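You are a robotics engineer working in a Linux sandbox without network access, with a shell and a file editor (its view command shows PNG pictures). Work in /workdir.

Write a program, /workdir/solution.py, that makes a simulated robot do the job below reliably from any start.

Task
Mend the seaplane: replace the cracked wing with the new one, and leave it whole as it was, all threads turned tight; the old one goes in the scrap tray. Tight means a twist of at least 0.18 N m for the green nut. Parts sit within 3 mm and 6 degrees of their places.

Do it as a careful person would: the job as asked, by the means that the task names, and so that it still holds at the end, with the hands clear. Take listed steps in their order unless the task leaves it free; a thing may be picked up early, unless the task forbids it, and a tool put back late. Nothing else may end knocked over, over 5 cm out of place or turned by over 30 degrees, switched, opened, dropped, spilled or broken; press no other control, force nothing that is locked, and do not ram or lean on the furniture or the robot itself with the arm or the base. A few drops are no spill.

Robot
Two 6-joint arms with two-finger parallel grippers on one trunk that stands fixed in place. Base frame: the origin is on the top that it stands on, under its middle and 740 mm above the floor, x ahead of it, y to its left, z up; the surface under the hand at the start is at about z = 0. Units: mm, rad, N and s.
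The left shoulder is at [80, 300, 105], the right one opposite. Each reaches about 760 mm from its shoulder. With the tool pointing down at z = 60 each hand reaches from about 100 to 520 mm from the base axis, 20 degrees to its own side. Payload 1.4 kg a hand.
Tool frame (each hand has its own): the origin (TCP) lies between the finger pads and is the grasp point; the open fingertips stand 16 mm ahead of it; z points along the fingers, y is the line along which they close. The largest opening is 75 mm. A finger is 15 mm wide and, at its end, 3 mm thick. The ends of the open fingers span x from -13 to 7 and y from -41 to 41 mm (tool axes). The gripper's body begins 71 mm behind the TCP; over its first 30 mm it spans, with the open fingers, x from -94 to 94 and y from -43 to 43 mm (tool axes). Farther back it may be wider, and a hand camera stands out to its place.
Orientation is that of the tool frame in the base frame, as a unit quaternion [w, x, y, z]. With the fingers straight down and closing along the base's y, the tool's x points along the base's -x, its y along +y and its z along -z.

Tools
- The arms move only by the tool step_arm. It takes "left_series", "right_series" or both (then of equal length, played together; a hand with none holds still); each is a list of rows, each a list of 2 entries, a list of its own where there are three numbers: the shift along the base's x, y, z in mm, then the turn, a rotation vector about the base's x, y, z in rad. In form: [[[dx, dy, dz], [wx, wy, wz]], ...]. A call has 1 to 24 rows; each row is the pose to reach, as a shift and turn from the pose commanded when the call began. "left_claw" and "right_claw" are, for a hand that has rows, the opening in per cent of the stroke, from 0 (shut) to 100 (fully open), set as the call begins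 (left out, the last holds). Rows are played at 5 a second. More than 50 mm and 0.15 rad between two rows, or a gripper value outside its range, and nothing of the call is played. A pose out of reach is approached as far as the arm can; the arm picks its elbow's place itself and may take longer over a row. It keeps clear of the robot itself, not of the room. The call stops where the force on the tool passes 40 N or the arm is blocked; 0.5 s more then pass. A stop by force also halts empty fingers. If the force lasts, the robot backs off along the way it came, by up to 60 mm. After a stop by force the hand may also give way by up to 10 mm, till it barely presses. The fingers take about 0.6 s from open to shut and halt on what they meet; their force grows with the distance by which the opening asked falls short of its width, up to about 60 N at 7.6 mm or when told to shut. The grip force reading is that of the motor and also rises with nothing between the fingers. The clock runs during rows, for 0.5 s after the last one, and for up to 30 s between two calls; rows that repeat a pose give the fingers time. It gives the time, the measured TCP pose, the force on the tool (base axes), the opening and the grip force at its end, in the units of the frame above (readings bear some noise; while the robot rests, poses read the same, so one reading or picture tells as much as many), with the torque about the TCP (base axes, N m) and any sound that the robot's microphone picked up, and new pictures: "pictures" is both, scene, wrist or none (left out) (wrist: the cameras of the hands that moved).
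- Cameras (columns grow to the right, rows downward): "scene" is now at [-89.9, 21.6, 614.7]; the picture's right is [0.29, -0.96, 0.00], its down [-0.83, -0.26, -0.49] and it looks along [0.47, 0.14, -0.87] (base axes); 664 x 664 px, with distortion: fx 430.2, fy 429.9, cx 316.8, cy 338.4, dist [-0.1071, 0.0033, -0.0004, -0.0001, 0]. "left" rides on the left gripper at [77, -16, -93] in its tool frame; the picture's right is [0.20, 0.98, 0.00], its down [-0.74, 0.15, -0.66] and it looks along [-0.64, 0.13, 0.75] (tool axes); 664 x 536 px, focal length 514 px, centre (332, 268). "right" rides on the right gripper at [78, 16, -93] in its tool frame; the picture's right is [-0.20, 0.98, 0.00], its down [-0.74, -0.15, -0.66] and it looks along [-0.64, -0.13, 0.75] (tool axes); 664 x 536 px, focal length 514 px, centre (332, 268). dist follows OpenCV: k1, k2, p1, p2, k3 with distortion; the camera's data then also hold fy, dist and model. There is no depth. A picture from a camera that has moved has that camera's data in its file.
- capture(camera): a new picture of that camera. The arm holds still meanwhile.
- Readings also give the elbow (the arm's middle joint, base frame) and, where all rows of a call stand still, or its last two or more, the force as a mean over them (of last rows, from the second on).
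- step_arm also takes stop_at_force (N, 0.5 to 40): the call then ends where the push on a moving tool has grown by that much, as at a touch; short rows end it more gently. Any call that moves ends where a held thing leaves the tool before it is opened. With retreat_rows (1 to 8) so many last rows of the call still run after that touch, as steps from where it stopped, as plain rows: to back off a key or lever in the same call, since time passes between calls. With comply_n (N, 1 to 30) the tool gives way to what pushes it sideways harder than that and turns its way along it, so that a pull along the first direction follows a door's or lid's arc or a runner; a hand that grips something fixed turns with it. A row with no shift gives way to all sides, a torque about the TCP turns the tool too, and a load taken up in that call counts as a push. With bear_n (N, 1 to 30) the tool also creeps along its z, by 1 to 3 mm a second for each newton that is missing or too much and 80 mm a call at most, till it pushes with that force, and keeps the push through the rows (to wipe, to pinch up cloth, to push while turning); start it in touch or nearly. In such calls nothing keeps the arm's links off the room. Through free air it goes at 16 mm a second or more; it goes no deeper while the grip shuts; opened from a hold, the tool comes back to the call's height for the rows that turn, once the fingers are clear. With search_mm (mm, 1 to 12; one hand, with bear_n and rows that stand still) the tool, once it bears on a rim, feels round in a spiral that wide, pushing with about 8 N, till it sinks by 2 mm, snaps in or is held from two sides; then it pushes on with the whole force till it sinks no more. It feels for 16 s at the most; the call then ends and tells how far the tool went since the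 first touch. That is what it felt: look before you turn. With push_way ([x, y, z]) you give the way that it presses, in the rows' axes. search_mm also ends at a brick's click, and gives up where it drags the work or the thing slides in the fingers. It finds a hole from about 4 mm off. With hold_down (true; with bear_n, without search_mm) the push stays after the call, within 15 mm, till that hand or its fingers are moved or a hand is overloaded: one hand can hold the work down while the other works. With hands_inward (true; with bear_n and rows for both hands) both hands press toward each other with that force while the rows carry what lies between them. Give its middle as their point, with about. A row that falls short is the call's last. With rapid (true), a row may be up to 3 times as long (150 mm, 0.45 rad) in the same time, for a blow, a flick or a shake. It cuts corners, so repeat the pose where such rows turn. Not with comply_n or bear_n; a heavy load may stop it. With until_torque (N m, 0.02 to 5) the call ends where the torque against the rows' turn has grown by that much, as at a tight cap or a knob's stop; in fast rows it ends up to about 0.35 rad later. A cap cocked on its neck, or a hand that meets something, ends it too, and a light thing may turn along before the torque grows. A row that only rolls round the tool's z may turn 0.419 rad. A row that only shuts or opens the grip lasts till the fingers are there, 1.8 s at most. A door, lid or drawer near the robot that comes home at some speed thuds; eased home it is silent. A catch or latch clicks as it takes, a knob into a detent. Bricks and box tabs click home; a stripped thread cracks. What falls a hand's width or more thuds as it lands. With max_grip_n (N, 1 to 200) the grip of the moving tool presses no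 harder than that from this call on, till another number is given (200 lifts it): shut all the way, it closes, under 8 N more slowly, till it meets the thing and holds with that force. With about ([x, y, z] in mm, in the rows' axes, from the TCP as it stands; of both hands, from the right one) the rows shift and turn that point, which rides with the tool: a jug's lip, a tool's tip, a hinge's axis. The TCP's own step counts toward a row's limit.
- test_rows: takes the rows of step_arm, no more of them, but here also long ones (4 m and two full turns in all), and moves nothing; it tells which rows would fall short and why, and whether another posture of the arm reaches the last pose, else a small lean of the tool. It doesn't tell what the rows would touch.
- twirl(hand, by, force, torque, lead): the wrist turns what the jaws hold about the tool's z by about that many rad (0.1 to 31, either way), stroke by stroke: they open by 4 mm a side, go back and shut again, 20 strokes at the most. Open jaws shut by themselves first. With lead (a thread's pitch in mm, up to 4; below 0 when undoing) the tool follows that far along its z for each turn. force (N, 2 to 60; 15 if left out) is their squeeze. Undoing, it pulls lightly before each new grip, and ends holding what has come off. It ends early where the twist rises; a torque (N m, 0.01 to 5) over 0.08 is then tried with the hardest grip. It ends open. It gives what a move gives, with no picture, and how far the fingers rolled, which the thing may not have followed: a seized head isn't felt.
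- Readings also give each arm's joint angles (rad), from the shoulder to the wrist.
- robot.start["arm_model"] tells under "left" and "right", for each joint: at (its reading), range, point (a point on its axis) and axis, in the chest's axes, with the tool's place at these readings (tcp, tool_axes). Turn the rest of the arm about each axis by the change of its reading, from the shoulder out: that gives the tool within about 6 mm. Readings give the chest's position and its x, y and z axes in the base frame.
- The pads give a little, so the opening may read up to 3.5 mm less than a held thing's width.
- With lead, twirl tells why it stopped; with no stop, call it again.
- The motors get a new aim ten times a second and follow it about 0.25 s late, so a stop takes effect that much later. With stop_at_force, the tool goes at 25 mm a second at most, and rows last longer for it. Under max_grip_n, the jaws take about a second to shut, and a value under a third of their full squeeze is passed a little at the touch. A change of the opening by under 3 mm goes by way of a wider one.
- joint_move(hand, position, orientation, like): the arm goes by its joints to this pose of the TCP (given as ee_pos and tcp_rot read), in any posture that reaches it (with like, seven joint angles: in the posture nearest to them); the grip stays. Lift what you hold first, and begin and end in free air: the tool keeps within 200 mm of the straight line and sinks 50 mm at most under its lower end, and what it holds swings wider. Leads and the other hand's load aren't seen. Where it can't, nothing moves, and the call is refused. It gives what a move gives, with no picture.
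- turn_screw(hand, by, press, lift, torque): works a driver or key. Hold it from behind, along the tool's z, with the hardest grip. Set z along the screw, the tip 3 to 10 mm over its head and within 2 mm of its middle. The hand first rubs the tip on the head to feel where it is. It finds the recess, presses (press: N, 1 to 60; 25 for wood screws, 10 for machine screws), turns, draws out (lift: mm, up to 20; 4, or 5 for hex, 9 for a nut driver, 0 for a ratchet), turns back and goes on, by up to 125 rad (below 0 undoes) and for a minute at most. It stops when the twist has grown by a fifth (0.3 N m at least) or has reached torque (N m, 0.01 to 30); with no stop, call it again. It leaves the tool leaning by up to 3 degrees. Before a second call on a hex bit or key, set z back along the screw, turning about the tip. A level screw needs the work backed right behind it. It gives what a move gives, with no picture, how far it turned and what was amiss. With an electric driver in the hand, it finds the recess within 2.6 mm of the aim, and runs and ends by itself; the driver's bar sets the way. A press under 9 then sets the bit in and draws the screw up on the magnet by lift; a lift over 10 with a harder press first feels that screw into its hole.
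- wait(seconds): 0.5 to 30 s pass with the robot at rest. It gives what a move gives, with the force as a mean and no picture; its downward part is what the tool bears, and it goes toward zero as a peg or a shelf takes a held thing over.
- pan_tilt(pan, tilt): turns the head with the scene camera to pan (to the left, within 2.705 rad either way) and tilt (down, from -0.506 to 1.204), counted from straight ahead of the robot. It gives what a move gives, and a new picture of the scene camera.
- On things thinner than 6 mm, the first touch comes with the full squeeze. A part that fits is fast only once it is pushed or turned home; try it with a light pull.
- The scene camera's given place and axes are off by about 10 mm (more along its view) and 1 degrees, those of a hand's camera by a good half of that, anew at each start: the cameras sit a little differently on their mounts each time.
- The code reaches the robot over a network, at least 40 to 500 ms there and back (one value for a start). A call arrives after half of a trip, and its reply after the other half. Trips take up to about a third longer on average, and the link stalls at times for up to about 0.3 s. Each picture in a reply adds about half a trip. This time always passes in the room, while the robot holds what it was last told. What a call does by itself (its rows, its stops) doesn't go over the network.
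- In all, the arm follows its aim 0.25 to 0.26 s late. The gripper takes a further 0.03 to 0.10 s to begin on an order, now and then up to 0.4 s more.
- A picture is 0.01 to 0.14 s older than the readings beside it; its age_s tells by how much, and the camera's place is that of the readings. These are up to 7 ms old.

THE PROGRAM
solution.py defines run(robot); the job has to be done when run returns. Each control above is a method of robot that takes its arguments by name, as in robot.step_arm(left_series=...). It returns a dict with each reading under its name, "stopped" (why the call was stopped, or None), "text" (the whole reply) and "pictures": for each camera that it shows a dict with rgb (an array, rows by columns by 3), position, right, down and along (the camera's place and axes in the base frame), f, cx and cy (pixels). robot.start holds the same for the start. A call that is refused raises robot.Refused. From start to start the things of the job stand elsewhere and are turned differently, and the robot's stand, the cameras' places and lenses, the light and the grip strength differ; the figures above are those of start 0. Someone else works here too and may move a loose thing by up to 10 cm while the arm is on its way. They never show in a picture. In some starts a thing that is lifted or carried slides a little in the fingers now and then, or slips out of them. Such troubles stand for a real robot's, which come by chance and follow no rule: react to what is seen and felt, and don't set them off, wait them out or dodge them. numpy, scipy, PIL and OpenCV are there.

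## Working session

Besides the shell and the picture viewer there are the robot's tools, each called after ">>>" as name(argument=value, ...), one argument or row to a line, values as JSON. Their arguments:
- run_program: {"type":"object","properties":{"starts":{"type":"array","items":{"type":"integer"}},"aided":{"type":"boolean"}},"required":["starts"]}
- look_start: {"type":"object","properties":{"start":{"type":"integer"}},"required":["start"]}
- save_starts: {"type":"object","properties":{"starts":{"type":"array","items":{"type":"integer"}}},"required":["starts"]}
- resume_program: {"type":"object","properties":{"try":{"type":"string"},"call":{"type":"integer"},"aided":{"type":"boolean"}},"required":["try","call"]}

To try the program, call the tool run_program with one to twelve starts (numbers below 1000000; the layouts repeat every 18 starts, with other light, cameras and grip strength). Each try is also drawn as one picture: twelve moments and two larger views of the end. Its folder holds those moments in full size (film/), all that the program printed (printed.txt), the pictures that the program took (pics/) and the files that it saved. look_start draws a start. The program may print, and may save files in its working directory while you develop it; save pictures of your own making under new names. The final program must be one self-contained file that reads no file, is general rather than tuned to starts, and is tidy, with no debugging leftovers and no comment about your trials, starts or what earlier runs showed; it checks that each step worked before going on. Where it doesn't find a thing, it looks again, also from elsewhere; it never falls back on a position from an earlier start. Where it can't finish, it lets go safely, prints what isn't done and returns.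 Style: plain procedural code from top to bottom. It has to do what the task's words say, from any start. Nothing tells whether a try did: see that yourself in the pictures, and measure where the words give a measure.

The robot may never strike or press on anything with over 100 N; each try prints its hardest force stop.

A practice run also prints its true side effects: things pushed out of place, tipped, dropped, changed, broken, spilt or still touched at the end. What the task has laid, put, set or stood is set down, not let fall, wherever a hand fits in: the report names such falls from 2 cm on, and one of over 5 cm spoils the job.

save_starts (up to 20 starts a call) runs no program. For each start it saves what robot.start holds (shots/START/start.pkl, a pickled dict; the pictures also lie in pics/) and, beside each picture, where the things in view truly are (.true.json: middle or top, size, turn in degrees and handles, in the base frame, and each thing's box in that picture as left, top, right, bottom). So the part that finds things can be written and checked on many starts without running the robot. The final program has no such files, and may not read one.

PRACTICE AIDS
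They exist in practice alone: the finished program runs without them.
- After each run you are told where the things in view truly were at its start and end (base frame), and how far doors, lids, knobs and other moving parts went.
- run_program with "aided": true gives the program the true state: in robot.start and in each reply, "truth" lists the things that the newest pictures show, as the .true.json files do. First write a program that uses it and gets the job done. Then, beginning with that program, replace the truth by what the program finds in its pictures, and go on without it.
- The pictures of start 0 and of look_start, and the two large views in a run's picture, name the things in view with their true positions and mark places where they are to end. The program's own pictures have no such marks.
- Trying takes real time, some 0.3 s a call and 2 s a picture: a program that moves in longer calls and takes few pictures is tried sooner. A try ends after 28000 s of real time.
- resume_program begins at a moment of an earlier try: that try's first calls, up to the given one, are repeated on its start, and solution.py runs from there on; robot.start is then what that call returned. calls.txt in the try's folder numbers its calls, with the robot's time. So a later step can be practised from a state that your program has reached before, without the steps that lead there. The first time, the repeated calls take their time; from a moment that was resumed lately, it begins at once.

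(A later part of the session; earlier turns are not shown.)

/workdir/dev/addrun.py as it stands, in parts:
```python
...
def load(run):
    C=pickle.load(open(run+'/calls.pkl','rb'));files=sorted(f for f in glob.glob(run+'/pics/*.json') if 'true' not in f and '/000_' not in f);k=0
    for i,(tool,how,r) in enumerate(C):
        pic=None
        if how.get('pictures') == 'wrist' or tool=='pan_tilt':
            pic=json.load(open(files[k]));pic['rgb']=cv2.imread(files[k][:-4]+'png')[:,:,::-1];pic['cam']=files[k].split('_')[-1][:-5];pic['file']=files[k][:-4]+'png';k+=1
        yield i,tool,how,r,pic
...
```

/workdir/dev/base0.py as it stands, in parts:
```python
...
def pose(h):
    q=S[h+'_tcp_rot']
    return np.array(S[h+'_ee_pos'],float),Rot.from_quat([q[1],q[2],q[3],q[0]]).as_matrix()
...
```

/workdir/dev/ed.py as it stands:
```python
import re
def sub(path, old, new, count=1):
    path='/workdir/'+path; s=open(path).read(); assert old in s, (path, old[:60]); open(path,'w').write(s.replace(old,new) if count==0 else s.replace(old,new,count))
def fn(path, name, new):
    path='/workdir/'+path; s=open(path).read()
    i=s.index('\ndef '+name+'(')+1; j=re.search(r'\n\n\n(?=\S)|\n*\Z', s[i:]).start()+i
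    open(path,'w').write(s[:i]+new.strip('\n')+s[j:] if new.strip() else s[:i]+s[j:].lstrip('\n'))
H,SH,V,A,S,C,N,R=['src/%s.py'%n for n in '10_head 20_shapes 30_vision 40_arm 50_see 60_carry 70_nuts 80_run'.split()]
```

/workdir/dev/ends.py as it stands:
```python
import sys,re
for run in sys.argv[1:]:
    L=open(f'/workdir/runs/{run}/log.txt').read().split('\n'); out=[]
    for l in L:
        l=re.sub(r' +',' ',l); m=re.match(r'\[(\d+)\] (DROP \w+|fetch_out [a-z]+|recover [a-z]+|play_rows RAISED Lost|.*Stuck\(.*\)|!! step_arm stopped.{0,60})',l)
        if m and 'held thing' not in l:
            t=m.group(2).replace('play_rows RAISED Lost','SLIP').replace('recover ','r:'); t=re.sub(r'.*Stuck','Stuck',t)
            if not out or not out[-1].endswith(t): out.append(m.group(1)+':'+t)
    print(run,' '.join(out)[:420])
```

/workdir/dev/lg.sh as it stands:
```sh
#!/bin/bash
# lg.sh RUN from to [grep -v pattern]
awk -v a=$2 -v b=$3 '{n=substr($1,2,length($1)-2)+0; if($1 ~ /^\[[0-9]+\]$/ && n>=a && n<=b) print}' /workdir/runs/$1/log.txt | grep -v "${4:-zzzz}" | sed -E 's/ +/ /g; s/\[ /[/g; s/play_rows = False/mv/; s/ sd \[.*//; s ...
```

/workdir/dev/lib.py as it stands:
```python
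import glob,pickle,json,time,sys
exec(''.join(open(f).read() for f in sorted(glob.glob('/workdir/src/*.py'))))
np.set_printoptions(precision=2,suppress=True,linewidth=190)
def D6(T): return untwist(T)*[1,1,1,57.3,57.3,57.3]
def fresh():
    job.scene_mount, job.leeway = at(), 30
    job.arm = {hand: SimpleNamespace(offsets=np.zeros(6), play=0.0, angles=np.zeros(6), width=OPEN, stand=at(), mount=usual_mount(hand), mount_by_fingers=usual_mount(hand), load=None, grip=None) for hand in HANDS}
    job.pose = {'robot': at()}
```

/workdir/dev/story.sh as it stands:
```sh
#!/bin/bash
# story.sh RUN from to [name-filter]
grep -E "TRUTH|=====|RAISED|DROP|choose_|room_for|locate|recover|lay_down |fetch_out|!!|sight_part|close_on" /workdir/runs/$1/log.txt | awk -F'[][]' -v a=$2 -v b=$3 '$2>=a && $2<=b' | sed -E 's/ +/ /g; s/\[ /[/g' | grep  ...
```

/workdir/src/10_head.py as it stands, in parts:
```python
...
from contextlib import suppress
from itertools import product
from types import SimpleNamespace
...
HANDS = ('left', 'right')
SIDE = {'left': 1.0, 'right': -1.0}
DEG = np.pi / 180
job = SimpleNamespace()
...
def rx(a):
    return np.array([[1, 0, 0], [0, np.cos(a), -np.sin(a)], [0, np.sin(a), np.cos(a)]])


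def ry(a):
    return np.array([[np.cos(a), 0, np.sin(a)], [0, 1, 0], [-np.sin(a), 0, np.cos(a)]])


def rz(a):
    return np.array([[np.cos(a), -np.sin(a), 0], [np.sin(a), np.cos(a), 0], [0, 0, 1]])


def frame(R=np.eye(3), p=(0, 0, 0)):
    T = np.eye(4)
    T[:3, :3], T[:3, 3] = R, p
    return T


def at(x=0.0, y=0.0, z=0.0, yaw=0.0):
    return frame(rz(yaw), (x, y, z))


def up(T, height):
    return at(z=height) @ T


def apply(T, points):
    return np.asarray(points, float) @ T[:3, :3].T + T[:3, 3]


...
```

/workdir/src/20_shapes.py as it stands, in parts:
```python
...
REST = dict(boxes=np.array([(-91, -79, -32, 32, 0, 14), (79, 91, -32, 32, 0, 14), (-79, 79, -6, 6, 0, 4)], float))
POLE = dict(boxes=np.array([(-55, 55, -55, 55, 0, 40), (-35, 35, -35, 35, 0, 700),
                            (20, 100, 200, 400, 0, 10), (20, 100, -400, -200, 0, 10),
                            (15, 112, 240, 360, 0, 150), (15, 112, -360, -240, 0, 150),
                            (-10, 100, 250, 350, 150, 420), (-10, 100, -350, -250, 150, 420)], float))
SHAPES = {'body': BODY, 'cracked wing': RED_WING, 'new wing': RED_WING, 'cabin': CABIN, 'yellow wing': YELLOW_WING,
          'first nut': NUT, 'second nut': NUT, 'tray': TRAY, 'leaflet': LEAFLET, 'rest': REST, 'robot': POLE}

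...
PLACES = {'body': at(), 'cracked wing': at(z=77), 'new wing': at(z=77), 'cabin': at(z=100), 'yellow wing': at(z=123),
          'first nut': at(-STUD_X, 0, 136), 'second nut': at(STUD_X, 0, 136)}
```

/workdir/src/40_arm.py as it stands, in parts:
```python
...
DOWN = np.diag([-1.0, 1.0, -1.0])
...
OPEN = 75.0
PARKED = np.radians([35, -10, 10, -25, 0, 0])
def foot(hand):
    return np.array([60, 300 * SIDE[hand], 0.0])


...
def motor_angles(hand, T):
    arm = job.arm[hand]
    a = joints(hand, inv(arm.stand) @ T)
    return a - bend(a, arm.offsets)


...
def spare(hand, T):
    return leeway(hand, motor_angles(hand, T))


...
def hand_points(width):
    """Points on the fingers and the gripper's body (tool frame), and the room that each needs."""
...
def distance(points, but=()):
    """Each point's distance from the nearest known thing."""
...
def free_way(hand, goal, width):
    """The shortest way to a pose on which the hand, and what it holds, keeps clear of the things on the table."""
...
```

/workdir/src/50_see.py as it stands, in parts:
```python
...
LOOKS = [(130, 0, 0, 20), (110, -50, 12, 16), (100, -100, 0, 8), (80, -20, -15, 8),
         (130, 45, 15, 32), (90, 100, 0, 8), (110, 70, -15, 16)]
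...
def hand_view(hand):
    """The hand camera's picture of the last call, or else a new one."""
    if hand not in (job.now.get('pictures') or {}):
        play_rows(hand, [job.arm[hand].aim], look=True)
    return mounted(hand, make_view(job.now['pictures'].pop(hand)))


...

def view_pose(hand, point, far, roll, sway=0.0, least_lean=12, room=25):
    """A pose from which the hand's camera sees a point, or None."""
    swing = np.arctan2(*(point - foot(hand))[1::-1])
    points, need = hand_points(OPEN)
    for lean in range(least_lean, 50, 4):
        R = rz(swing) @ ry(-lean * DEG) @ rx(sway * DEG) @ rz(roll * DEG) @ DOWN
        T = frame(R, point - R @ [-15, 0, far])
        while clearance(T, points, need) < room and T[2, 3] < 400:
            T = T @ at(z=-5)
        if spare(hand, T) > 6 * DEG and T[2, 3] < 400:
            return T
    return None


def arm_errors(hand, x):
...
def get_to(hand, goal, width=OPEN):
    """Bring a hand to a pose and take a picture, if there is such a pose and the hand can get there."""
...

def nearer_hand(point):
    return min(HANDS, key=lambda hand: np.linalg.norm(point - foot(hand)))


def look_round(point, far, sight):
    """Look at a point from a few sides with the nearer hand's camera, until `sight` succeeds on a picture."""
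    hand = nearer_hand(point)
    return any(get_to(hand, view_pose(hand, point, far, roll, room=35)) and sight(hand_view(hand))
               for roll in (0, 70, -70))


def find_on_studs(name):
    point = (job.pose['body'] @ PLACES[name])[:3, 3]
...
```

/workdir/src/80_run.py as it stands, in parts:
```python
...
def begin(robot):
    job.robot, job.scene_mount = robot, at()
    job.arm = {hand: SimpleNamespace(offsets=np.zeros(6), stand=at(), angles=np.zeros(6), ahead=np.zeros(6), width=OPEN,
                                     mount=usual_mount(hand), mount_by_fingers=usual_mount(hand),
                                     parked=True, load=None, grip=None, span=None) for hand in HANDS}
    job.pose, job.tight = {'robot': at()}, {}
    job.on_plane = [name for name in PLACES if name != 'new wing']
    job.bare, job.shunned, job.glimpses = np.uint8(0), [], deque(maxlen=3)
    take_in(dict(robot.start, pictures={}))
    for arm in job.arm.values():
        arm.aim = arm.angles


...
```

```bash
cd /workdir && W=170 dev/lg.sh 029_start83 0 20 "fit#" | head -24; W=170 dev/lg.sh 029_start94 0 22 "zzz" | head -44
```

```text
[0] ===== 0 survey sim 0.0 real 0
[1] mv n6 l [367.1 297.4 209. 179.9 30.1] F[1.1 -0.5 -1.2] Mz 0.03 w74.7 err[-1. 0. 0.5 0.1] spare 25
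[2] mv n8 l [289.3 460.5 187.3 -145.3 24.6] F[1.3 -0.9 0.2] Mz 0.06 w74.7 err[0.1 -0. -1. 0.3] spare 23
[3] mv n6 r [367.4 -297. 215.2 -179.9 29.9] F[0.7 -0.1 -0.7] Mz 0.02 w75.0 err[0.6 0.2 -0.6 0.1] spare 24
[4] mv n8 r [286.9 -458.7 188.7 145.1 24.6] F[1.3 -0.6 1.3] Mz -0.05 w75.0 err[-2.3 1.8 0.4 0.2] spare 23
[5] TRUTH {'seaplane b': [(197, 64, 70, -93, 0)], 'new wing': [(376, 278, 19, -7, 0)], 'cabin bloc': [(164, 66, 100, -93, 0)], 'yellow win': [(164, 66, 123, -93, 0)], 'gr
[5] find_furniture = True 
[6] find_furniture = True 
[7] find_furniture = True 
[8] find_furniture = True 
[9] Traceback (most recent call last):
[9] END real 55 cpu 21 sim 32.9
[0] ===== 0 survey sim 0.0 real 0
[1] mv n6 l [369.6 295.1 207.1 179.8 29.9] F[-0.1 1.2 0. ] Mz -0.05 w75.0 err[0.4 -1.8 0.3 0.1] spare 26
[2] mv n8 l [288.4 458.3 188.2 -145.4 24.8] F[1.7 0.5 1.5] Mz 0.01 w75.0 err[-0.7 -2.2 -0.1 0.4] spare 23
[3] mv n6 r [368.7 -292.8 212.1 -179.8 29.9] F[0. -1.3 -1. ] Mz -0.01 w74.9 err[-0.3 4.4 -1.6 0.3] spare 24
[4] mv n8 r [289. -462.6 189.4 144.9 24.8] F[0.6 -0.1 -0.3] Mz 0.00 w74.9 err[-0.2 -2.2 1.1 0.3] spare 23
[5] TRUTH {'seaplane b': [(233, -64, 70, -126, 0)], 'new wing': [(189, 152, 19, 7, 0)], 'cabin bloc': [(206, -45, 100, -126, 0)], 'yellow win': [(206, -45, 123, -126, 0)]
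[5] fit#1 n6 r8 565=0.82 d [1. 0.2 1.9 -0. 0.1 0.2]
[5] find_furniture = True 
[6] mv n24 l [182.3 14.4 221.4 113.4 19.9] F[-0.4 -0.3 0.9] Mz -0.02 w75.0 err[0.6 1.5 -0.7 0.4] spare 10
[6] fit#2 n2 r30 118=0.81 d [-1.9 -4.7 0.3 0.3 -0.2 -0.3]
[6] fit#3 n6 r90 502=0.90 d [28.6 8.3 12.1 1.7 -3.3 -4.3]
[7] mv n19 l [201.5 -20.9 201.2 11.7 11.4] F[0.8 -0.7 0.2] Mz 0.02 w75.0 err[-2. 2.7 -2.1 0.6] spare 9
[7] fit#4 n2 r30 74=0.50 d [-1.9 -4.7 0.3 0.2 -0.1 -0.2]
[7] fit#5 n6 r50 237=0.83 d [3.3 0.9 0.2 -0.2 -0.5 -0.1]
[8] mv n15 l [213. 0.8 195.8 90.9 21.7] F[-0.3 -0.4 -1.2] Mz -0.02 w75.0 err[2.1 -2.2 3.2 0.7] spare 10
[8] fit#6 n2 r30 80=0.54 d [-2. -4.7 0.6 0.3 -0.2 -0.2]
[8] fit#7 n6 r50 377=0.86 d [0.2 1.4 0.3 0.4 -0.3 0.3]
[9] mv n17 l [196.1 -3.9 207.7 178.1 21.8] F[-0.5 0.4 -1.1] Mz -0.01 w75.0 err[-2.2 3.2 -1.4 0.9] spare 9
[9] fit#8 n2 r30 137=0.93 d [-1.9 -4.7 0.4 0.3 -0.2 -0.3]
[9] fit#9 n6 r21 373=0.84 d [-0.5 -0.1 -0.2 0. 0. 0.1]
[10] mv n23 l [275.3 455.2 184.7 -140.7 22.4] F[0.3 -1.2 -0.7] Mz 0.00 w75.0 err[0. -1.2 0.2 0.5] spare 23
[12] mv n27 r [206.8 -105. 207.1 -64.4 23.4] F[-1.3 -1.6 -2.5] Mz -0.06 w74.9 err[1. -1.7 1.9 0.3] spare 10
[12] fit#10 n2 r30 102=0.73 d [6.7 3.6 -6.3 0.2 -0.1 -0.2]
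[12] fit#11 n6 r90 297=0.83 d [-13.5 13.9 5.7 2.4 1.9 0.5]
[13] mv n11 r [201.4 -69.3 202. -18.7 12. ] F[0.2 -1.5 -1.4] Mz 0.02 w74.9 err[-0.9 -1.6 -1.3 0.1] spare 8
[13] fit#12 n2 r30 98=0.71 d [6.8 3.6 -6.5 0.3 -0.1 -0.2]
[13] fit#13 n6 r52 304=0.77 d [-1.1 1.7 0.9 0.2 0. -0.2]
[15] mv n43 r [160.4 -85.8 239.5 142.2 24. ] F[1.9 -0.3 0.8] Mz 0.01 w74.9 err[0.8 -0.7 1. 0.3] spare 11
[15] fit#14 n2 r30 124=0.89 d [6.8 3.6 -6.4 0.3 -0.3 -0.3]
[15] fit#15 n6 r44 382=0.80 d [2.6 2.5 -1.4 0.4 -0.6 -0.3]
[16] mv n20 r [288.6 -459.1 187. 144.4 24.7] F[0. 0.2 1.1] Mz -0.03 w74.9 err[0.2 -2.6 -1.2 0.5] spare 23
[17] fit#16 n6 r8 562=0.82 d [1. 0.2 1.9 -0. 0. 0.2]
[17] find_furniture = True 
[19] mv n25 l [180.5 13. 222.1 113. 20. ] F[0.5 0.4 -1.3] Mz -0.02 w75.0 err[-1.2 -0.1 0.1 0.2] spare 12
[19] fit#17 n2 r30 115=0.78 d [-1.9 -4.7 0.4 0.3 -0.2 -0.3]
[19] fit#18 n6 r90 454=0.91 d [2.8 -2.9 0.1 0.1 0. 0.6]
[20] mv n19 l [204.8 -21.4 203.3 12.1 11.7] F[1.2 0.7 -0.3] Mz 0.00 w75.0 err[1. 1.5 -0. 0.4] spare 10
[20] fit#19 n2 r30 75=0.51 d [-1.9 -4.8 0.2 0.2 -0.1 -0.2]
[20] fit#20 n6 r50 253=0.84 d [3.5 -1.4 -0.1 -0.5 -0.5 0. ]
[21] mv n15 l [212.1 2.4 194.2 91.2 22.1] F[-0.3 0.7 0.1] Mz 0.01 w75.0 err[1.6 -2.2 1.6 0.6] spare 10
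[21] fit#21 n2 r30 80=0.54 d [-2. -4.7 0.5 0.3 -0.2 -0.2]
[21] fit#22 n6 r50 369=0.85 d [0.7 0.4 0.5 0.2 -0.3 0.2]
[22] mv n17 l [196.3 -4.2 207.6 178. 21.7] F[-0.9 -0.6 0. ] Mz -0.02 w75.0 err[-1.5 2.6 -1.6 0.5] spare 9
[22] fit#23 n2 r30 136=0.93 d [-1.9 -4.7 0.4 0.3 -0.2 -0.3]
```

```bash
cd /workdir && python3 dev/ends.py 029_start86 029_start99 029_start88 029_start89 029_start93 029_start96 029_start98 029_start60| cut -c1-330
```

```text
029_start86 269:DROP yellow 271:r:yellow 313:DROP cabin 315:r:cabin 336:Stuck('the cabin was not found') 336:r:cabin 363:Stuck('the cabin was not found') 363:r:cabin 390:Stuck('the cabin was not found') 404:DROP cracked 406:r:cracked 412:fetch_out cracked 412:Stuck('the cracked wing is out of reach') 412:r:cracked 441:r:cabin 46
029_start99 294:DROP yellow 296:r:yellow 333:DROP cabin 335:r:cabin 363:Stuck('the cabin was not found') 363:r:cabin 390:Stuck('the cabin was not found') 390:r:cabin 417:Stuck('the cabin was not found') 440:r:cabin 464:Stuck('the cabin was not found') 464:r:cabin 491:Stuck('the cabin was not found') 491:r:cabin 518:Stuck('the ca
029_start88 300:DROP cracked 302:r:cracked
029_start89 309:DROP cracked 311:r:cracked 318:fetch_out cracked 325:r:cracked 384:DROP cabin 386:r:cabin
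029_start93 265:DROP second 267:r:second 308:DROP yellow 310:r:yellow 317:fetch_out yellow 328:r:yellow 373:DROP cabin 375:r:cabin 412:DROP new 414:r:new 485:r:first 610:DROP second 612:r:second 627:fetch_out second 667:r:second
029_start96 299:DROP cabin 301:r:cabin 356:DROP new 358:r:new 434:DROP cabin 436:r:cabin 504:DROP yellow 506:r:yellow 543:DROP first 545:r:first
029_start98 265:DROP yellow 267:r:yellow 328:DROP cracked 330:r:cracked 391:DROP cabin 393:r:cabin 571:r:second 586:DROP second 588:r:second 594:fetch_out second 640:Stuck('the second nut is out of reach') 640:r:second
029_start60 329:DROP cracked 331:r:cracked 370:DROP new 372:r:new 411:DROP cabin 413:r:cabin
```

```bash
cd /workdir && dev/story.sh 029_start86 313 337 | head -12; dev/story.sh 029_start99 333 364 | head; grep -n "clearance(" src/*.py | cut -c1-170; ls shots/0; python3 - <<'EOF'
import json,glob
print(open(sorted(glob.glob('/workdir/shots/0/pics/*scene*.true.json'))[0]).read()[:600])
EOF
```

```text
[313] DROP cabin at [-67.7 139.5 156.8 32.9 7.1]
[315] recover cabin
[319] TRUTH {'cabin bloc': [(179, 253, 18, 167, 180)]}
[319] locate cabin ([284. 207.3 156.8 -1. 7.1])
[329] TRUTH {'green nut': [(488, 227, 8, 31, 0)]}
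[332] TRUTH {'green nut': [(306, 384, 8, -29, 0), (488, 227, 8, 31, 0)]}
[333] TRUTH {'green nut': [(488, 227, 8, 31, 0)]}
[336] locate RAISED Stuck('the cabin was not found')
[336] recover cabin
[333] DROP cabin at [20.6 -46.5 151.4 17.4 9.7]
[335] recover cabin
[340] TRUTH {'seaplane b': [(282, -6, 70, -58, 0)], 'cabin bloc': [(170, -194, 18, 8, 180)], 'cracked wi': [(253, -24, 77, -59, 0)], 'scrap tray': [(3
[344] locate cabin ([227.3 -62.9 151.4 -40.9 9.7])
[363] locate RAISED Stuck('the cabin was not found')
[363] recover cabin
src/40_arm.py:119:def clearance(T, points, need=0.0, but=()):
src/40_arm.py:278:    room = [clearance(T, points, need, [arm.load]) for T in (here, goal)]
src/40_arm.py:285:            worst = min(worst, clearance(T, points, need, [arm.load]) - wanted)
src/50_see.py:113:        while clearance(T, points, need) < room and T[2, 3] < 400:
src/60_carry.py:83:    if clearance(up(T, doubt), points, need, [name]) < -1:
src/60_carry.py:85:    room = min(clearance(over(up(T, doubt), height), points, need, [name]) for height in (6, 20, 35, 50))
src/60_carry.py:86:    if min(room, clearance(up(T, doubt) @ at(y=inv(hold)[1, 3]), *hand_points(span(name)), [name])) < -1:
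src/60_carry.py:157:            cost += 2 * max(0.0, 30 - clearance(up(T, 130), points, need, [name]))
src/60_carry.py:446:            if all(spare(hand, X) > 4 * DEG and clearance(X, *hand_points(0), but) > 0 for X, but in stations):
pics
start.pkl
{"time_s": 0.0, "things": [{"name": "seaplane body", "centre": [259.0, 82.0, 70.0], "size": [138.0, 237.0, 140.0], "yaw": -70.0, "tilt": 0, "foot_top_z": [0.0, 140.0], "box": [309, 232, 402, 390]}, {"name": "new wing", "centre": [385.0, 329.0, 19.0], "size": [270.0, 48.0, 10.0], "yaw": 33.0, "tilt": 0, "foot_top_z": [14.0, 24.0], "box": [217, 188, 266, 298]}, {"name": "cabin block", "centre": [228.0, 71.0, 100.0], "size": [94.0, 42.0, 36.0], "yaw": -70.0, "tilt": 0, "foot_top_z": [82.0, 118.0], "box": [323, 325, 392, 338]}, {"name": "yellow wing", "centre": [228.0, 71.0, 123.0], "size": [240.0
```

```bash
cd /workdir && cat > /tmp/e5.py <<'EOF'
exec(open('/workdir/dev/ed.py').read())
sub(SH,"""(15, 112, 240, 360, 0, 150), (15, 112, -360, -240, 0, 150),
                            (-10, 100, 250, 350, 150, 420), (-10, 100, -350, -250, 150, 420)], float))""",
"""(15, 110, 250, 350, 0, 150), (15, 110, -350, -250, 0, 150)], float))
FOLDED_ARM = dict(boxes=np.array([(-60, 55, -55, 55, 150, 420)], float))""")
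sub(SH,"'rest': REST, 'robot': POLE}","'rest': REST, 'robot': POLE,\n          'left arm': FOLDED_ARM, 'right arm': FOLDED_ARM}")
fn(A,'clearance','''
def clearance(hand, T, points, need=0.0, but=()):
    """The least room that points of a hand's tool frame have to spare at the pose T."""
    points = apply(T, points)
    return (np.minimum(distance(points, [*but, f'{hand} arm']), points[:, 2]) - need).min()
''')
for p in (A,S,C):
    s=open('/workdir/'+p).read()
    s=re.sub(r'(?<!def )clearance\((?!hand)', 'clearance(hand, ', s)
    open('/workdir/'+p,'w').write(s)
sub(R,"job.pose, job.tight = {'robot': at()}, {}","job.pose, job.tight = {'robot': at(), 'left arm': at(*foot('left')), 'right arm': at(*foot('right'))}, {}")
fn(S,'view_pose','''
def view_pose(hand, point, far, roll, sway=0.0, least_lean=12, room=25):
    """A pose from which the hand's camera sees a point, with this much room from the things on the table, or None."""
    swing = np.arctan2(*(point - foot(hand))[1::-1])
    points, need = hand_points(OPEN)
    for lean in [*range(least_lean, 50, 4), *range(least_lean - 4, -21, -4)]:
        R = rz(swing) @ ry(-lean * DEG) @ rx(sway * DEG) @ rz(roll * DEG) @ DOWN
        T = frame(R, point - R @ [-15, 0, far])
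        while clearance(hand, T, points, need, ['robot']) < room and T[2, 3] < 400:
            T = T @ at(z=-5)
        if spare(hand, T) > 6 * DEG and T[2, 3] < 400 and clearance(hand, T, points, need) > 15:
            return T
    return None
''')
fn(S,'look_round','''
def look_round(point, far, sight):
    """Look at a point from a few sides with a hand's camera, until `sight` succeeds on a picture."""
    looks = ((hand, view_pose(hand, point, far, roll, room=35))
             for hand in nearer_first(point) for roll in (0, 70, -70))
    return any(get_to(hand, goal) and sight(hand_view(hand))
               for hand, goal in islice((look for look in looks if look[1] is not None), 3))
''')
fn(S,'nearer_hand','''
def nearer_first(point):
    return sorted(HANDS, key=lambda hand: np.linalg.norm(point - foot(hand)))
''')
sub(S,"hand = nearer_hand(point)","hand = nearer_first(point)[0]")
sub(H,"import product","import islice, product")
EOF
python3 /tmp/e5.py && grep -n nearer_hand src/*; cat > dev/t30.py <<'EOF'
exec(open('/workdir/dev/lib.py').read())
class Rb: pass
rng=np.random.default_rng(0)
for s in range(18):
    rb=Rb(); rb.start=pickle.load(open(f'/workdir/shots/{s}/start.pkl','rb')); begin(rb)
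    th={t['name']:t for t in json.load(open(sorted(glob.glob(f'/workdir/shots/{s}/pics/*scene*.true.json'))[0]))['things']}
    c=th['cabin block']; out=[]
    for rep in range(3):
        body=at(*(np.array(c['centre'][:2])+rng.normal(0,12,2)),0,(c['yaw']+rng.normal(0,3))*DEG)
        job.pose.update({n:body@PLACES[n] for n in job.on_plane})
        if 'seaplane leaflet' in th: l=th['seaplane leaflet']; job.pose['leaflet']=at(l['centre'][0]-145,l['centre'][1],0,(l['yaw']+90)*DEG)
        r=[]
        for hand in HANDS:
            arm=job.arm[hand]; arm.angles=arm.aim=PARKED*[SIDE[hand],1,1,1,1,1]; seen=0; txt=''
            for far,roll,sway,lean in LOOKS:
                doubt=25 if seen==0 else 10 if seen<3 else 4
                g=view_pose(hand,up(body,105)[:3,3],far,roll*SIDE[hand],sway,lean,20+doubt)
                if g is None: txt+='-'; continue
                try: free_way(hand,g,OPEN); arm.angles=arm.aim=motor_angles(hand,g); seen+=1; txt+='#'
                except Stuck: txt+='x'
            r.append(txt)
        out.append('/'.join(r))
    print(s,c['centre'][:2],*out)
EOF
python3 dev/t30.py
```

```text
0 [228.0, 71.0] #######/######- #######/######- #######/######-
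1 [180.0, -6.0] #-##--#/###-##- #-##--#/###-### #-##--#/###-##-
2 [253.0, -20.0] ####-##/######- ####-##/####### ####-##/#######
3 [289.0, 31.0] #######/####### #######/####### #######/#######
4 [206.0, -45.0] #-##--#/####### ####-##/####### ####-##/######-
5 [302.0, -1.0] #######/####### #######/####### #######/#######
6 [217.0, 24.0] #######/#####-- #######/######- #-#####/######-
7 [319.0, 16.0] #######/####### #######/####### #######/#######
8 [249.0, -47.0] ####-##/####### ####-##/######- ####-##/######-
9 [253.0, -8.0] ####-##/######- ####-##/######- ####-##/#######
10 [177.0, 32.0] #######/###-#-- #######/###-#-- #######/###-#--
11 [164.0, 66.0] #######/##--#-- #######/##--#-- #######/##--#--
12 [165.0, 29.0] #######/###-#-- #######/###-#-- #######/###-#--
13 [301.0, 82.0] #######/####### #######/####### #######/#######
14 [267.0, 69.0] #######/######- #######/######- #######/######-
15 [352.0, -100.0] #######/####### #######/####### #######/#######
16 [313.0, 114.0] #######/####### #######/####### #######/#######
17 [215.0, 39.0] #######/######- #######/######- #######/###-#--
```

```bash
cd /workdir && wc -l src/*.py && cat build.sh && cat dev/drop.py && cat dev/hook.py
```

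```text
  119 src/10_head.py
  151 src/20_shapes.py
  224 src/30_vision.py
  324 src/40_arm.py
  453 src/50_see.py
  596 src/60_carry.py
  245 src/70_nuts.py
   82 src/80_run.py
 2194 total
#!/bin/bash
# usage: build.sh [dev files...]
cd /workdir; cat src/*.py > solution.py; for f in "$@"; do cat dev/$f.py >> solution.py; done; python3 -m py_compile solution.py && wc -l solution.py


# ---- dev: let parts fall on purpose, to practise the recovery
DROPPED = set(); RNG = []; P_DROP = {1: .15, 2: .15, 3: .35, 4: .5, 5: .35, 7: .35, 8: .6, 9: .35, 10: .25, 11: .25}
def maybe_drop(hand):
    if hand is None or STEP[0] in DROPPED: return hand
    if not RNG: RNG.append(np.random.default_rng(int(abs(job.home[0, 3] * 1000))))
    rng = RNG[0]; DROPPED.add(STEP[0]); arm = job.arm[hand]; name = arm.load
    if rng.random() > P_DROP.get(STEP[0], 0): return hand
    pts, need = hand_points(OPEN); car = apply(arm.grip, shape_points(SHAPES[name])); P = where(hand) @ arm.grip
    for _ in range(200):
        a = rng.uniform(0, 6.28); p = job.pose['body'][:2, 3] + rng.uniform(30, 170) * np.array([np.cos(a), np.sin(a)])
        G = at(*p, rng.uniform(120, 175), yaw_of(P) + rng.normal(0, 0.5)) @ twist(np.r_[0, 0, 0, rng.normal(0, 0.15, 2), 0]); T = G @ inv(arm.grip)
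        d = np.r_[rng.normal(0, 22, 2), 0]; T2 = at(*d) @ T
        if all(spare(hand, X) > 5 * DEG and clearance(X, pts, need, [name]) > 12 and clearance(X, car, 0, [name]) > 12 for X in (T, T2)) and p[0] > 140 and (SIDE[hand] * p[1] > -120): break
    else: return hand
    travel(hand, T); log('DROP', name, 'at', P4(inv(job.pose['body']) @ G)); w = arm.width
    job.pose[name] = G; arm.load = None; glide(hand, T2, 15.0, width=w + 20); order('wait', seconds=1.0); arm.load = name
    raise Lost(name)
_take, _unscrew = take, unscrew
def take(*a): return maybe_drop(_take(*a))
def unscrew(*a): return maybe_drop(_unscrew(*a))


# ---- dev hook
import pickle, time, traceback, os, json
np.set_printoptions(precision=1, suppress=True, linewidth=250)
STEP = [0]; LOGF = open('log.txt', 'w'); CALLS = []; DRAW = [True]; DEPTH = [0]; LAST = {}; BASE = [0]
def log(*a): print(f'[{BASE[0] + len(CALLS)}]' + ' ' * DEPTH[0], *a, file=LOGF, flush=True)
def D6(T): return untwist(T) * [1, 1, 1, 57.3, 57.3, 57.3]
def P4(T): return np.r_[T[:3, 3], yaw_of(T) / DEG, tilt_of(T) / DEG]
def short(a):
    if isinstance(a, np.ndarray) and a.shape == (4, 4): return str(P4(a))
    if isinstance(a, (float, np.floating)): return f'{a:.2f}'
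    if isinstance(a, (tuple, list)): return '(' + ','.join(short(b) for b in a[:8]) + ')'
    if isinstance(a, dict) or callable(a) or isinstance(a, SimpleNamespace): return '.'
    return str(a)
_order = order
def order(tool, **how):
    r = _order(tool, **how)
    CALLS.append((tool, how, {k: v for k, v in r.items() if k != 'pictures'}))
    extra = [l for l in r['text'].split('\n') if not l.startswith(('left_', 'right_', 'chest', 'head', 'time_s', 'truth', 'left joints', 'right joints')) and l.strip() and 'picture' not in l]
    if r.get('stopped') or extra: log('!!', tool, r.get('stopped'), '|', ' '.join(extra)[:300])
    if r.get('pictures') and 'truth' in r:
        now = {}
        for t in r['truth']:
            if 'centre' in t and t['name'] != 'seaplane leaflet': now.setdefault(t['name'], []).append(tuple(int(v) for v in (*t['centre'], t['yaw'], t['tilt'])))
        ch = {k[:10]: v for k, v in now.items() if LAST.get(k) != v}; LAST.update(now)
        if ch: log('TRUTH', ch)
    return r
_fit = fit; NF = [0]; FITS = []
def named(things): return [(next(k for k, v in {**SHAPES, **FINGERS}.items() if v is s), X) for s, X in things]
def draw_fit(view, group, pose, others=()):
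    im = (view['rgb'][:, :, ::-1] * 255).astype(np.uint8).copy(); cam = inv(view['pose'])
    things = [(s, cam @ pose @ X) for s, X in group] + [(s, cam @ X) for s, X in others] + view['fingers']
    for s, X in group:
        _, px, n, paints = outline(view, s, cam @ pose @ X, things)
        if len(px):
            q, ok = find_edges(view, px, n, paints, 3); ok &= np.abs(((q - px) * n).sum(1)) < 1.3
            for u, g in zip(px, ok): cv2.circle(im, tuple((u * 16).astype(int)), 20, (255, 255, 0) if g else (255, 0, 255), -1, cv2.LINE_AA, 4)
    return im
def fit(view, group, guess, spread, others=(), reach=12, play=None):
    f = _fit(view, group, guess, spread, others, reach, play); NF[0] += 1
    if len(group) == 1 and reach == 12: return f
    log(f'fit#{NF[0]} n{len(group)} r{int(reach)} {f.count}={f.share:.2f} d', D6(inv(guess) @ f.pose))
    FITS.append(dict(n=NF[0], call=len(CALLS) - 1, pose=view['pose'], fingers=named(view['fingers']), group=named(group), guess=guess, spread=spread, others=named(others), reach=reach, play=play, result=f.pose, share=f.share))
    if DRAW[0]: cv2.imwrite(f'f{NF[0]:03d}.jpg', draw_fit(view, [(s, X) for (s, _), X in zip(group, f.places)], f.pose, others), [1, 80])
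    return f
def hand_state(h):
    n = job.now; return f"{h[0]} {P4(where(h))} F{np.array(n[h + '_force'])} Mz {n[h + '_moment'][2]:.2f} w{n[h + '_grip_width']}"
def traced(name, after=None):
    f = globals()[name]
    def g(*a, **k):
        if not after: log(name, *[short(b) for b in a])
        DEPTH[0] += 1
        try: r = f(*a, **k)
        except Exception as e: DEPTH[0] -= 1; log(name, 'RAISED', repr(e)); raise
        DEPTH[0] -= 1
        if after: log(name, '=', short(r), after(*a))
        return r
    globals()[name] = g
def _err(h, goal, *a): return f"{hand_state(h)} err{np.r_[where(h)[:3, 3] - goal[:3, 3], gap(where(h), goal)[1] / DEG]} spare {spare(h, goal) / DEG:.0f}"
for n in 'nudge fetch_out slide_plane grasp bear_and_turn straighten take lay_down line_up slide_on recover locate put_aside reach_nut unscrew start_thread lift_free lower refind_plane take_for'.split():
    if n in globals(): traced(n)
def _rows(h, path, *a): return f"n{len(path)} " + _err(h, true_pose(h, path[-1]))
traced('play_rows', _rows)
for n in 'room_for choose_grip choose_spot choose_turner look_at sight_part plane_hangs find_on_studs check_grip find_furniture'.split(): traced(n, lambda *a: '')
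traced('twist_on_nut', lambda h: f"Fz {job.now[h + '_force'][2]} plane {yaw_of(inv(job.home) @ job.pose['body']) / DEG:.1f}")
traced('close_on', lambda h, *a: hand_state(h)); traced('sight_on_studs', lambda v, n: n in job.pose and f"AT {P4(inv(job.pose['body']) @ job.pose[n])} z {job.pose[n][2, 3]:.2f} drift {P4(inv(job.home) @ job.pose['body'])}")
def checkpoint(name):
    pickle.dump(({k: v for k, v in vars(job).items() if k not in ('robot', 'now', 'glimpses')}, BASE[0] + len(CALLS)), open(f'job{name}.pkl', 'wb'))
def restore(robot, path):
    d, BASE[0] = pickle.load(open('/workdir/runs/' + path, 'rb')); vars(job).update(d); job.glimpses = deque(maxlen=3); job.robot = robot; take_in(dict(robot.start, pictures={}))
RESUME = None; STOP = 99
def run(robot):
    t0 = time.time(); first = 0
    try:
        if RESUME: restore(robot, f'{RESUME[0]}/job{RESUME[1]}.pkl'); first = RESUME[1]
        else: begin(robot)
        for k, (_, step, *what) in list(enumerate(STEPS))[first:STOP]:
            STEP[0] = k; checkpoint(k); log('=====', k, step.__name__, *what, 'sim', job.now['time_s'], 'real', round(time.time() - t0)); DRAW[0] = k > 0
            step(*what)
            if k == 0: log('SURVEY', {n: P4(p) for n, p in job.pose.items() if n in ('body', 'tray', 'leaflet', 'new wing')})
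    except Exception: checkpoint('X'); log(traceback.format_exc()); print('EXC', traceback.format_exc().split('\n')[-2]); leave_safely()
    finally:
        log('END real', round(time.time() - t0), 'cpu', round(time.process_time()), 'sim', job.now['time_s']); pickle.dump(CALLS, open('calls.pkl', 'wb')); pickle.dump(FITS, open('fits.pkl', 'wb'))
```

```bash
cd /workdir && cat src/10_head.py src/20_shapes.py
```

```text
"""Mend the seaplane: take it apart, swap the cracked wing for the new one, build it up again.

All lengths are in mm. A pose is a 4 x 4 matrix. The plane's frame lies on the table under the
middle of the wings: x along the wings, y toward the tail, z up.
"""
from collections import deque
from contextlib import suppress
from itertools import islice, product
from types import SimpleNamespace

import cv2
import numpy as np
from numpy.linalg import inv
from scipy.optimize import least_squares
from scipy.spatial import ConvexHull
from scipy.spatial.transform import Rotation

HANDS = ('left', 'right')
SIDE = {'left': 1.0, 'right': -1.0}
DEG = np.pi / 180

job = SimpleNamespace()


class Stuck(Exception):
    """A step that could not be done."""


class Lost(Exception):
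    """A part is not where it was thought to be."""

    def __str__(self):
        return f'the {self.args[0]} was lost'


# ---------------------------------------------------------------- poses

def rx(a):
    return np.array([[1, 0, 0], [0, np.cos(a), -np.sin(a)], [0, np.sin(a), np.cos(a)]])


def ry(a):
    return np.array([[np.cos(a), 0, np.sin(a)], [0, 1, 0], [-np.sin(a), 0, np.cos(a)]])


def rz(a):
    return np.array([[np.cos(a), -np.sin(a), 0], [np.sin(a), np.cos(a), 0], [0, 0, 1]])


def frame(R=np.eye(3), p=(0, 0, 0)):
    T = np.eye(4)
    T[:3, :3], T[:3, 3] = R, p
    return T


def at(x=0.0, y=0.0, z=0.0, yaw=0.0):
    return frame(rz(yaw), (x, y, z))


def up(T, height):
    return at(z=height) @ T


def apply(T, points):
    return np.asarray(points, float) @ T[:3, :3].T + T[:3, 3]


def turn(vector):
    return cv2.Rodrigues(np.array(vector, float))[0]


def turn_of(R):
    return Rotation.from_matrix(R).as_rotvec()


def twist(v):
    return frame(turn(v[3:]), v[:3])


def untwist(T):
    return np.r_[T[:3, 3], turn_of(T[:3, :3])]


def blend(A, B, t):
    """The pose at the fraction t of the straight way from A to B."""
    R = turn(t * turn_of(B[:3, :3] @ A[:3, :3].T)) @ A[:3, :3]
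    return frame(R, A[:3, 3] + t * (B[:3, 3] - A[:3, 3]))


def gap(A, B):
    """Distance and angle between two poses."""
    v = untwist(inv(A) @ B)
    return np.linalg.norm(v[:3]), np.linalg.norm(v[3:])


def yaw_of(T):
    return np.arctan2(T[1, 0], T[0, 0])


def tilt_of(T):
    return np.arccos(min(1.0, abs(T[2, 2])))


def level(T, z):
    return at(T[0, 3], T[1, 3], z, yaw_of(T))


def wrap(angle, period=2 * np.pi):
    return (angle + period / 2) % period - period / 2


def unit(v):
    return v / np.maximum(np.linalg.norm(v, axis=-1, keepdims=True), 1e-9)


def ramp(x, zero, one):
    return np.clip((x - zero) / (one - zero), 0, 1)


# ---------------------------------------------------------------- shapes of the things

RED, YELLOW, GREEN, BLUE, WOOD, WHITE, DARK, GREY, FACE, OTHER = range(10)
STUD_X, STUD_TOP = 33.0, 140.0
SEATED, FREE = 136.0, 148.0  # heights of a nut's middle, turned home and at the top of its stud


def ring(radius, corners, x=0.0, y=0.0, start=0.0):
    a = start + np.arange(corners) * 2 * np.pi / corners
    return np.c_[x + radius * np.cos(a), y + radius * np.sin(a)]


def rounded(length, width, radius, y=0.0):
    return np.array([[sx * (length / 2 - radius) + radius * np.cos(a),
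                      y + sy * (width / 2 - radius) + radius * np.sin(a)]
                     for k, (sx, sy) in enumerate([(1, 1), (-1, 1), (-1, -1), (1, -1)])
                     for a in (k + np.linspace(0, 1, 5)) * np.pi / 2])


def rectangle(x0, x1, y0, y1):
    return np.array([[x0, y0], [x1, y0], [x1, y1], [x0, y1]], float)


def prism(outline, z0, z1):
    return [[x, y, z] for z in (z0, z1) for x, y in outline]


def slab(profile, x0, x1):
    return [[x, y, z] for x in (x0, x1) for y, z in profile]


def edge_rows(a, b, step, first, second, outward):
    count = max(1, round(np.linalg.norm(b - a) / step))
    return [np.r_[a + (b - a) * (k + 0.5) / count, unit(b - a), first, second, outward] for k in range(count)]


def solid(corners, paint, bevel=0.0, step=4.0):
    """A convex piece, grown by its bevel, with points along its edges."""
    corners = np.array(corners, float)
    hull = ConvexHull(corners)
    normals, rows = hull.equations[:, :3], []
    for a, (triangle, neighbours) in enumerate(zip(hull.simplices, hull.neighbors)):
        for k, b in enumerate(neighbours):
            if b > a and normals[a] @ normals[b] < 0.9999:
                rows += edge_rows(*corners[np.delete(triangle, k)], step,
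                                  normals[a], normals[b], normals[a] + normals[b])
    rows = np.array(rows)
    if bevel > 1:
        normals = np.vstack([normals, unit(rows[:, 12:15])])
    normals = np.unique(normals.round(4), axis=0)
    planes = np.c_[normals, -(corners @ normals.T).max(0) - bevel]
    return dict(rows=rows, planes=planes, paint=paint, bevel=bevel)


def mark(points, paint, normal, outward=None):
    """A line on a face where its paint ends; without `outward`, a closed loop round a spot."""
    points, normal, rows = np.array(points, float), np.array(normal, float), []
    for k in range(len(points) if outward is None else len(points) - 1):
        a, b = points[k], points[(k + 1) % len(points)]
        rows += edge_rows(a, b, 4.0, normal, -normal,
                          unit(points.mean(0) - (a + b) / 2) if outward is None else outward)
    return dict(rows=np.array(rows), planes=None, paint=paint, bevel=0.0)


def model(pieces, tops=(), boxes=()):
    """Pieces serve the edge fit, tops (paint, height, outline) the search, boxes the planning."""
    r = np.vstack([np.c_[p['rows'], np.tile([p['paint'], p['bevel'], p['planes'] is None], (len(p['rows']), 1))]
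                   for p in pieces])
    return dict(solids=[p for p in pieces if p['planes'] is not None], tops=tops, boxes=np.array(boxes, float),
                points=r[:, 0:3], tangent=r[:, 3:6], first=r[:, 6:9], second=r[:, 9:12], outward=r[:, 12:15],
                paint=r[:, 15].astype(int), bevel=r[:, 16], flat=r[:, 17] > 0)


def hole_marks(z):
    return [mark(prism(ring(5.2, 12, x), z, z)[:12], FACE, (0, 0, 1)) for x in (-STUD_X, STUD_X)]


def wing_model(length, paint):
    pieces = [solid(prism(rounded(length - 1.4, 46.45, 19.2), -4.3, 4.3), paint, 0.7)] + hole_marks(5)
    for side in (-1, 1):
        for x, way in ((length / 2 - 40.5, 1), (length / 2 - 31.4, -1)):
            pieces.append(mark([[side * x, -22, 5], [side * x, 22, 5]], paint, (0, 0, 1), (side * way, 0, 0)))
    return model(pieces, [(paint, 4, rounded(length, 48, 20))], [(-length / 2, length / 2, -24, 24, -5, 5)])


def cabin_model():
    pieces = [solid(prism(rectangle(-45.1, 45.1, -18.85, 18.85), -15.85, 15.85), BLUE, 2.15, 3.0)] + hole_marks(18)
    pieces += [mark([[x, 21.25 * side, z] for x, z in ring(8.5, 12, middle)], BLUE, (0, side, 0))
               for middle in (-26, 0, 26) for side in (-1, 1)]
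    return model(pieces, [(BLUE, 10, rectangle(-47, 47, -21, 21))], [(-47, 47, -21, 21, -18, 18)])


def nut_model():
    pieces = [solid(prism(ring(14.85, 6, start=30 * DEG), -7.45, 7.45), GREEN, 0.4, 2.5)]
    return model(pieces, [(GREEN, 3, ring(15, 12))], [(-14, 14, -14, 14, -8, 8)])


def body_model():
    pieces = [solid(prism(rounded(102, 30.3, 8.3, 134), 73.3, 77.3), RED, 0.7),
              solid(slab([[-61.6, 37], [-61.6, 69], [145, 69], [145, 58.5], [39.5, 37]], -16.65, 16.65), WOOD, 3.2, 6.0),
              solid(slab([[117.2, 79], [134.2, 114], [145, 115.6], [150.4, 111.3], [149, 79]], -1.9, 1.9), YELLOW, 1.0),
              solid([[x, y, z] for y in (-72, -65) for x, z in ring(14.8, 12, 0, 53.2)], RED, 1.0),
              solid(prism(rectangle(-48, 48, -22, 22), 64, 72), WOOD)]
    tops = [(RED, 77, rounded(104, 32, 9, 134)), (WOOD, 70, rectangle(-20, 20, -65, 118))]
    for side in (-1, 1):
        pieces.append(solid(slab([[-67.85, 16.9], [94.25, 16.9], [73.9, 1.9], [-49.8, 1.9], [-67.85, 16.2]],
                                 side * 45.15, side * 67.05), BLUE, 1.9, 5.0))
        pieces.append(solid(prism(ring(3.6, 12, side * STUD_X), 70, STUD_TOP - 1.6), WHITE, 1.5, 3.0))
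        tops.append((BLUE, 17, rectangle(side * 43, side * 69, -70, 96)))
    boxes = [(-69, 69, -70, 96, 0, 19), (-50, 50, -34, 70, 0, 50), (-20, 20, -65, 150, 30, 72),
             (-50, 50, -24, 24, 60, 72), (-52, 52, 118, 150, 70, 78), (-3, 3, 116, 152, 78, 118),
             (-40, 40, -86, -65, 30, 76), (-37, -29, -4, 4, 72, STUD_TOP), (29, 37, -4, 4, 72, STUD_TOP)]
    return model(pieces, tops, boxes)


def finger_model(side):
    """One finger in the tool frame, its pad at y = 0."""
    cuts = [[[5.9, 0, 16], [5.89, 2.76, 16], [-4.76, 0, 15.9], [-3.76, 1.5, 15.9]],
            [[5.9, 0, -11], [5.89, 7.57, -11], [-14.9, 0, 5.54], [-13.9, 1.5, 5.54]],
            [[5.9, 2.35, -50], [5.89, 23.85, -50], [-65.5, 3.27, -50], [-64.5, 4.77, -50]]]
    cuts = np.array(cuts) * [1, side, 1]
    finger = model([solid(np.vstack(cuts[k:k + 2]), DARK, step=2.0) for k in (0, 1)])
    finger['first'][finger['points'][:, 2] < -44] = 0
    return finger


BODY, CABIN, NUT = body_model(), cabin_model(), nut_model()
RED_WING, YELLOW_WING = wing_model(270, RED), wing_model(240, YELLOW)
FINGERS = {side: finger_model(side) for side in (-1, 1)}
TRAY = dict(tops=[(GREY, 19, rounded(320, 110, 10))],
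            boxes=np.array([(-165, 165, -60, -52, 0, 28), (-165, 165, 52, 60, 0, 28), (-160, 160, -55, 55, 0, 4),
                            (-165, -157, -60, 60, 0, 28), (157, 165, -60, 60, 0, 28)], float))
LEAFLET = dict(tops=[(OTHER, 0, rectangle(0, 30, -210, 210))],
               boxes=np.array([(0.25 * z, 200, -210, 210, z, z + 30) for z in range(0, 265, 30)], float))
REST = dict(boxes=np.array([(-91, -79, -32, 32, 0, 14), (79, 91, -32, 32, 0, 14), (-79, 79, -6, 6, 0, 4)], float))
POLE = dict(boxes=np.array([(-55, 55, -55, 55, 0, 40), (-35, 35, -35, 35, 0, 700),
                            (20, 100, 200, 400, 0, 10), (20, 100, -400, -200, 0, 10),
                            (15, 110, 250, 350, 0, 150), (15, 110, -350, -250, 0, 150)], float))
FOLDED_ARM = dict(boxes=np.array([(-60, 55, -55, 55, 150, 420)], float))
SHAPES = {'body': BODY, 'cracked wing': RED_WING, 'new wing': RED_WING, 'cabin': CABIN, 'yellow wing': YELLOW_WING,
          'first nut': NUT, 'second nut': NUT, 'tray': TRAY, 'leaflet': LEAFLET, 'rest': REST, 'robot': POLE,
          'left arm': FOLDED_ARM, 'right arm': FOLDED_ARM}

NUTS = ('first nut', 'second nut')
THICKNESS = {'cracked wing': 48, 'new wing': 48, 'yellow wing': 48, 'cabin': 42, 'first nut': 27, 'second nut': 27}

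# Each part's place in the plane's frame.
PLACES = {'body': at(), 'cracked wing': at(z=77), 'new wing': at(z=77), 'cabin': at(z=100), 'yellow wing': at(z=123),
          'first nut': at(-STUD_X, 0, 136), 'second nut': at(STUD_X, 0, 136)}
```

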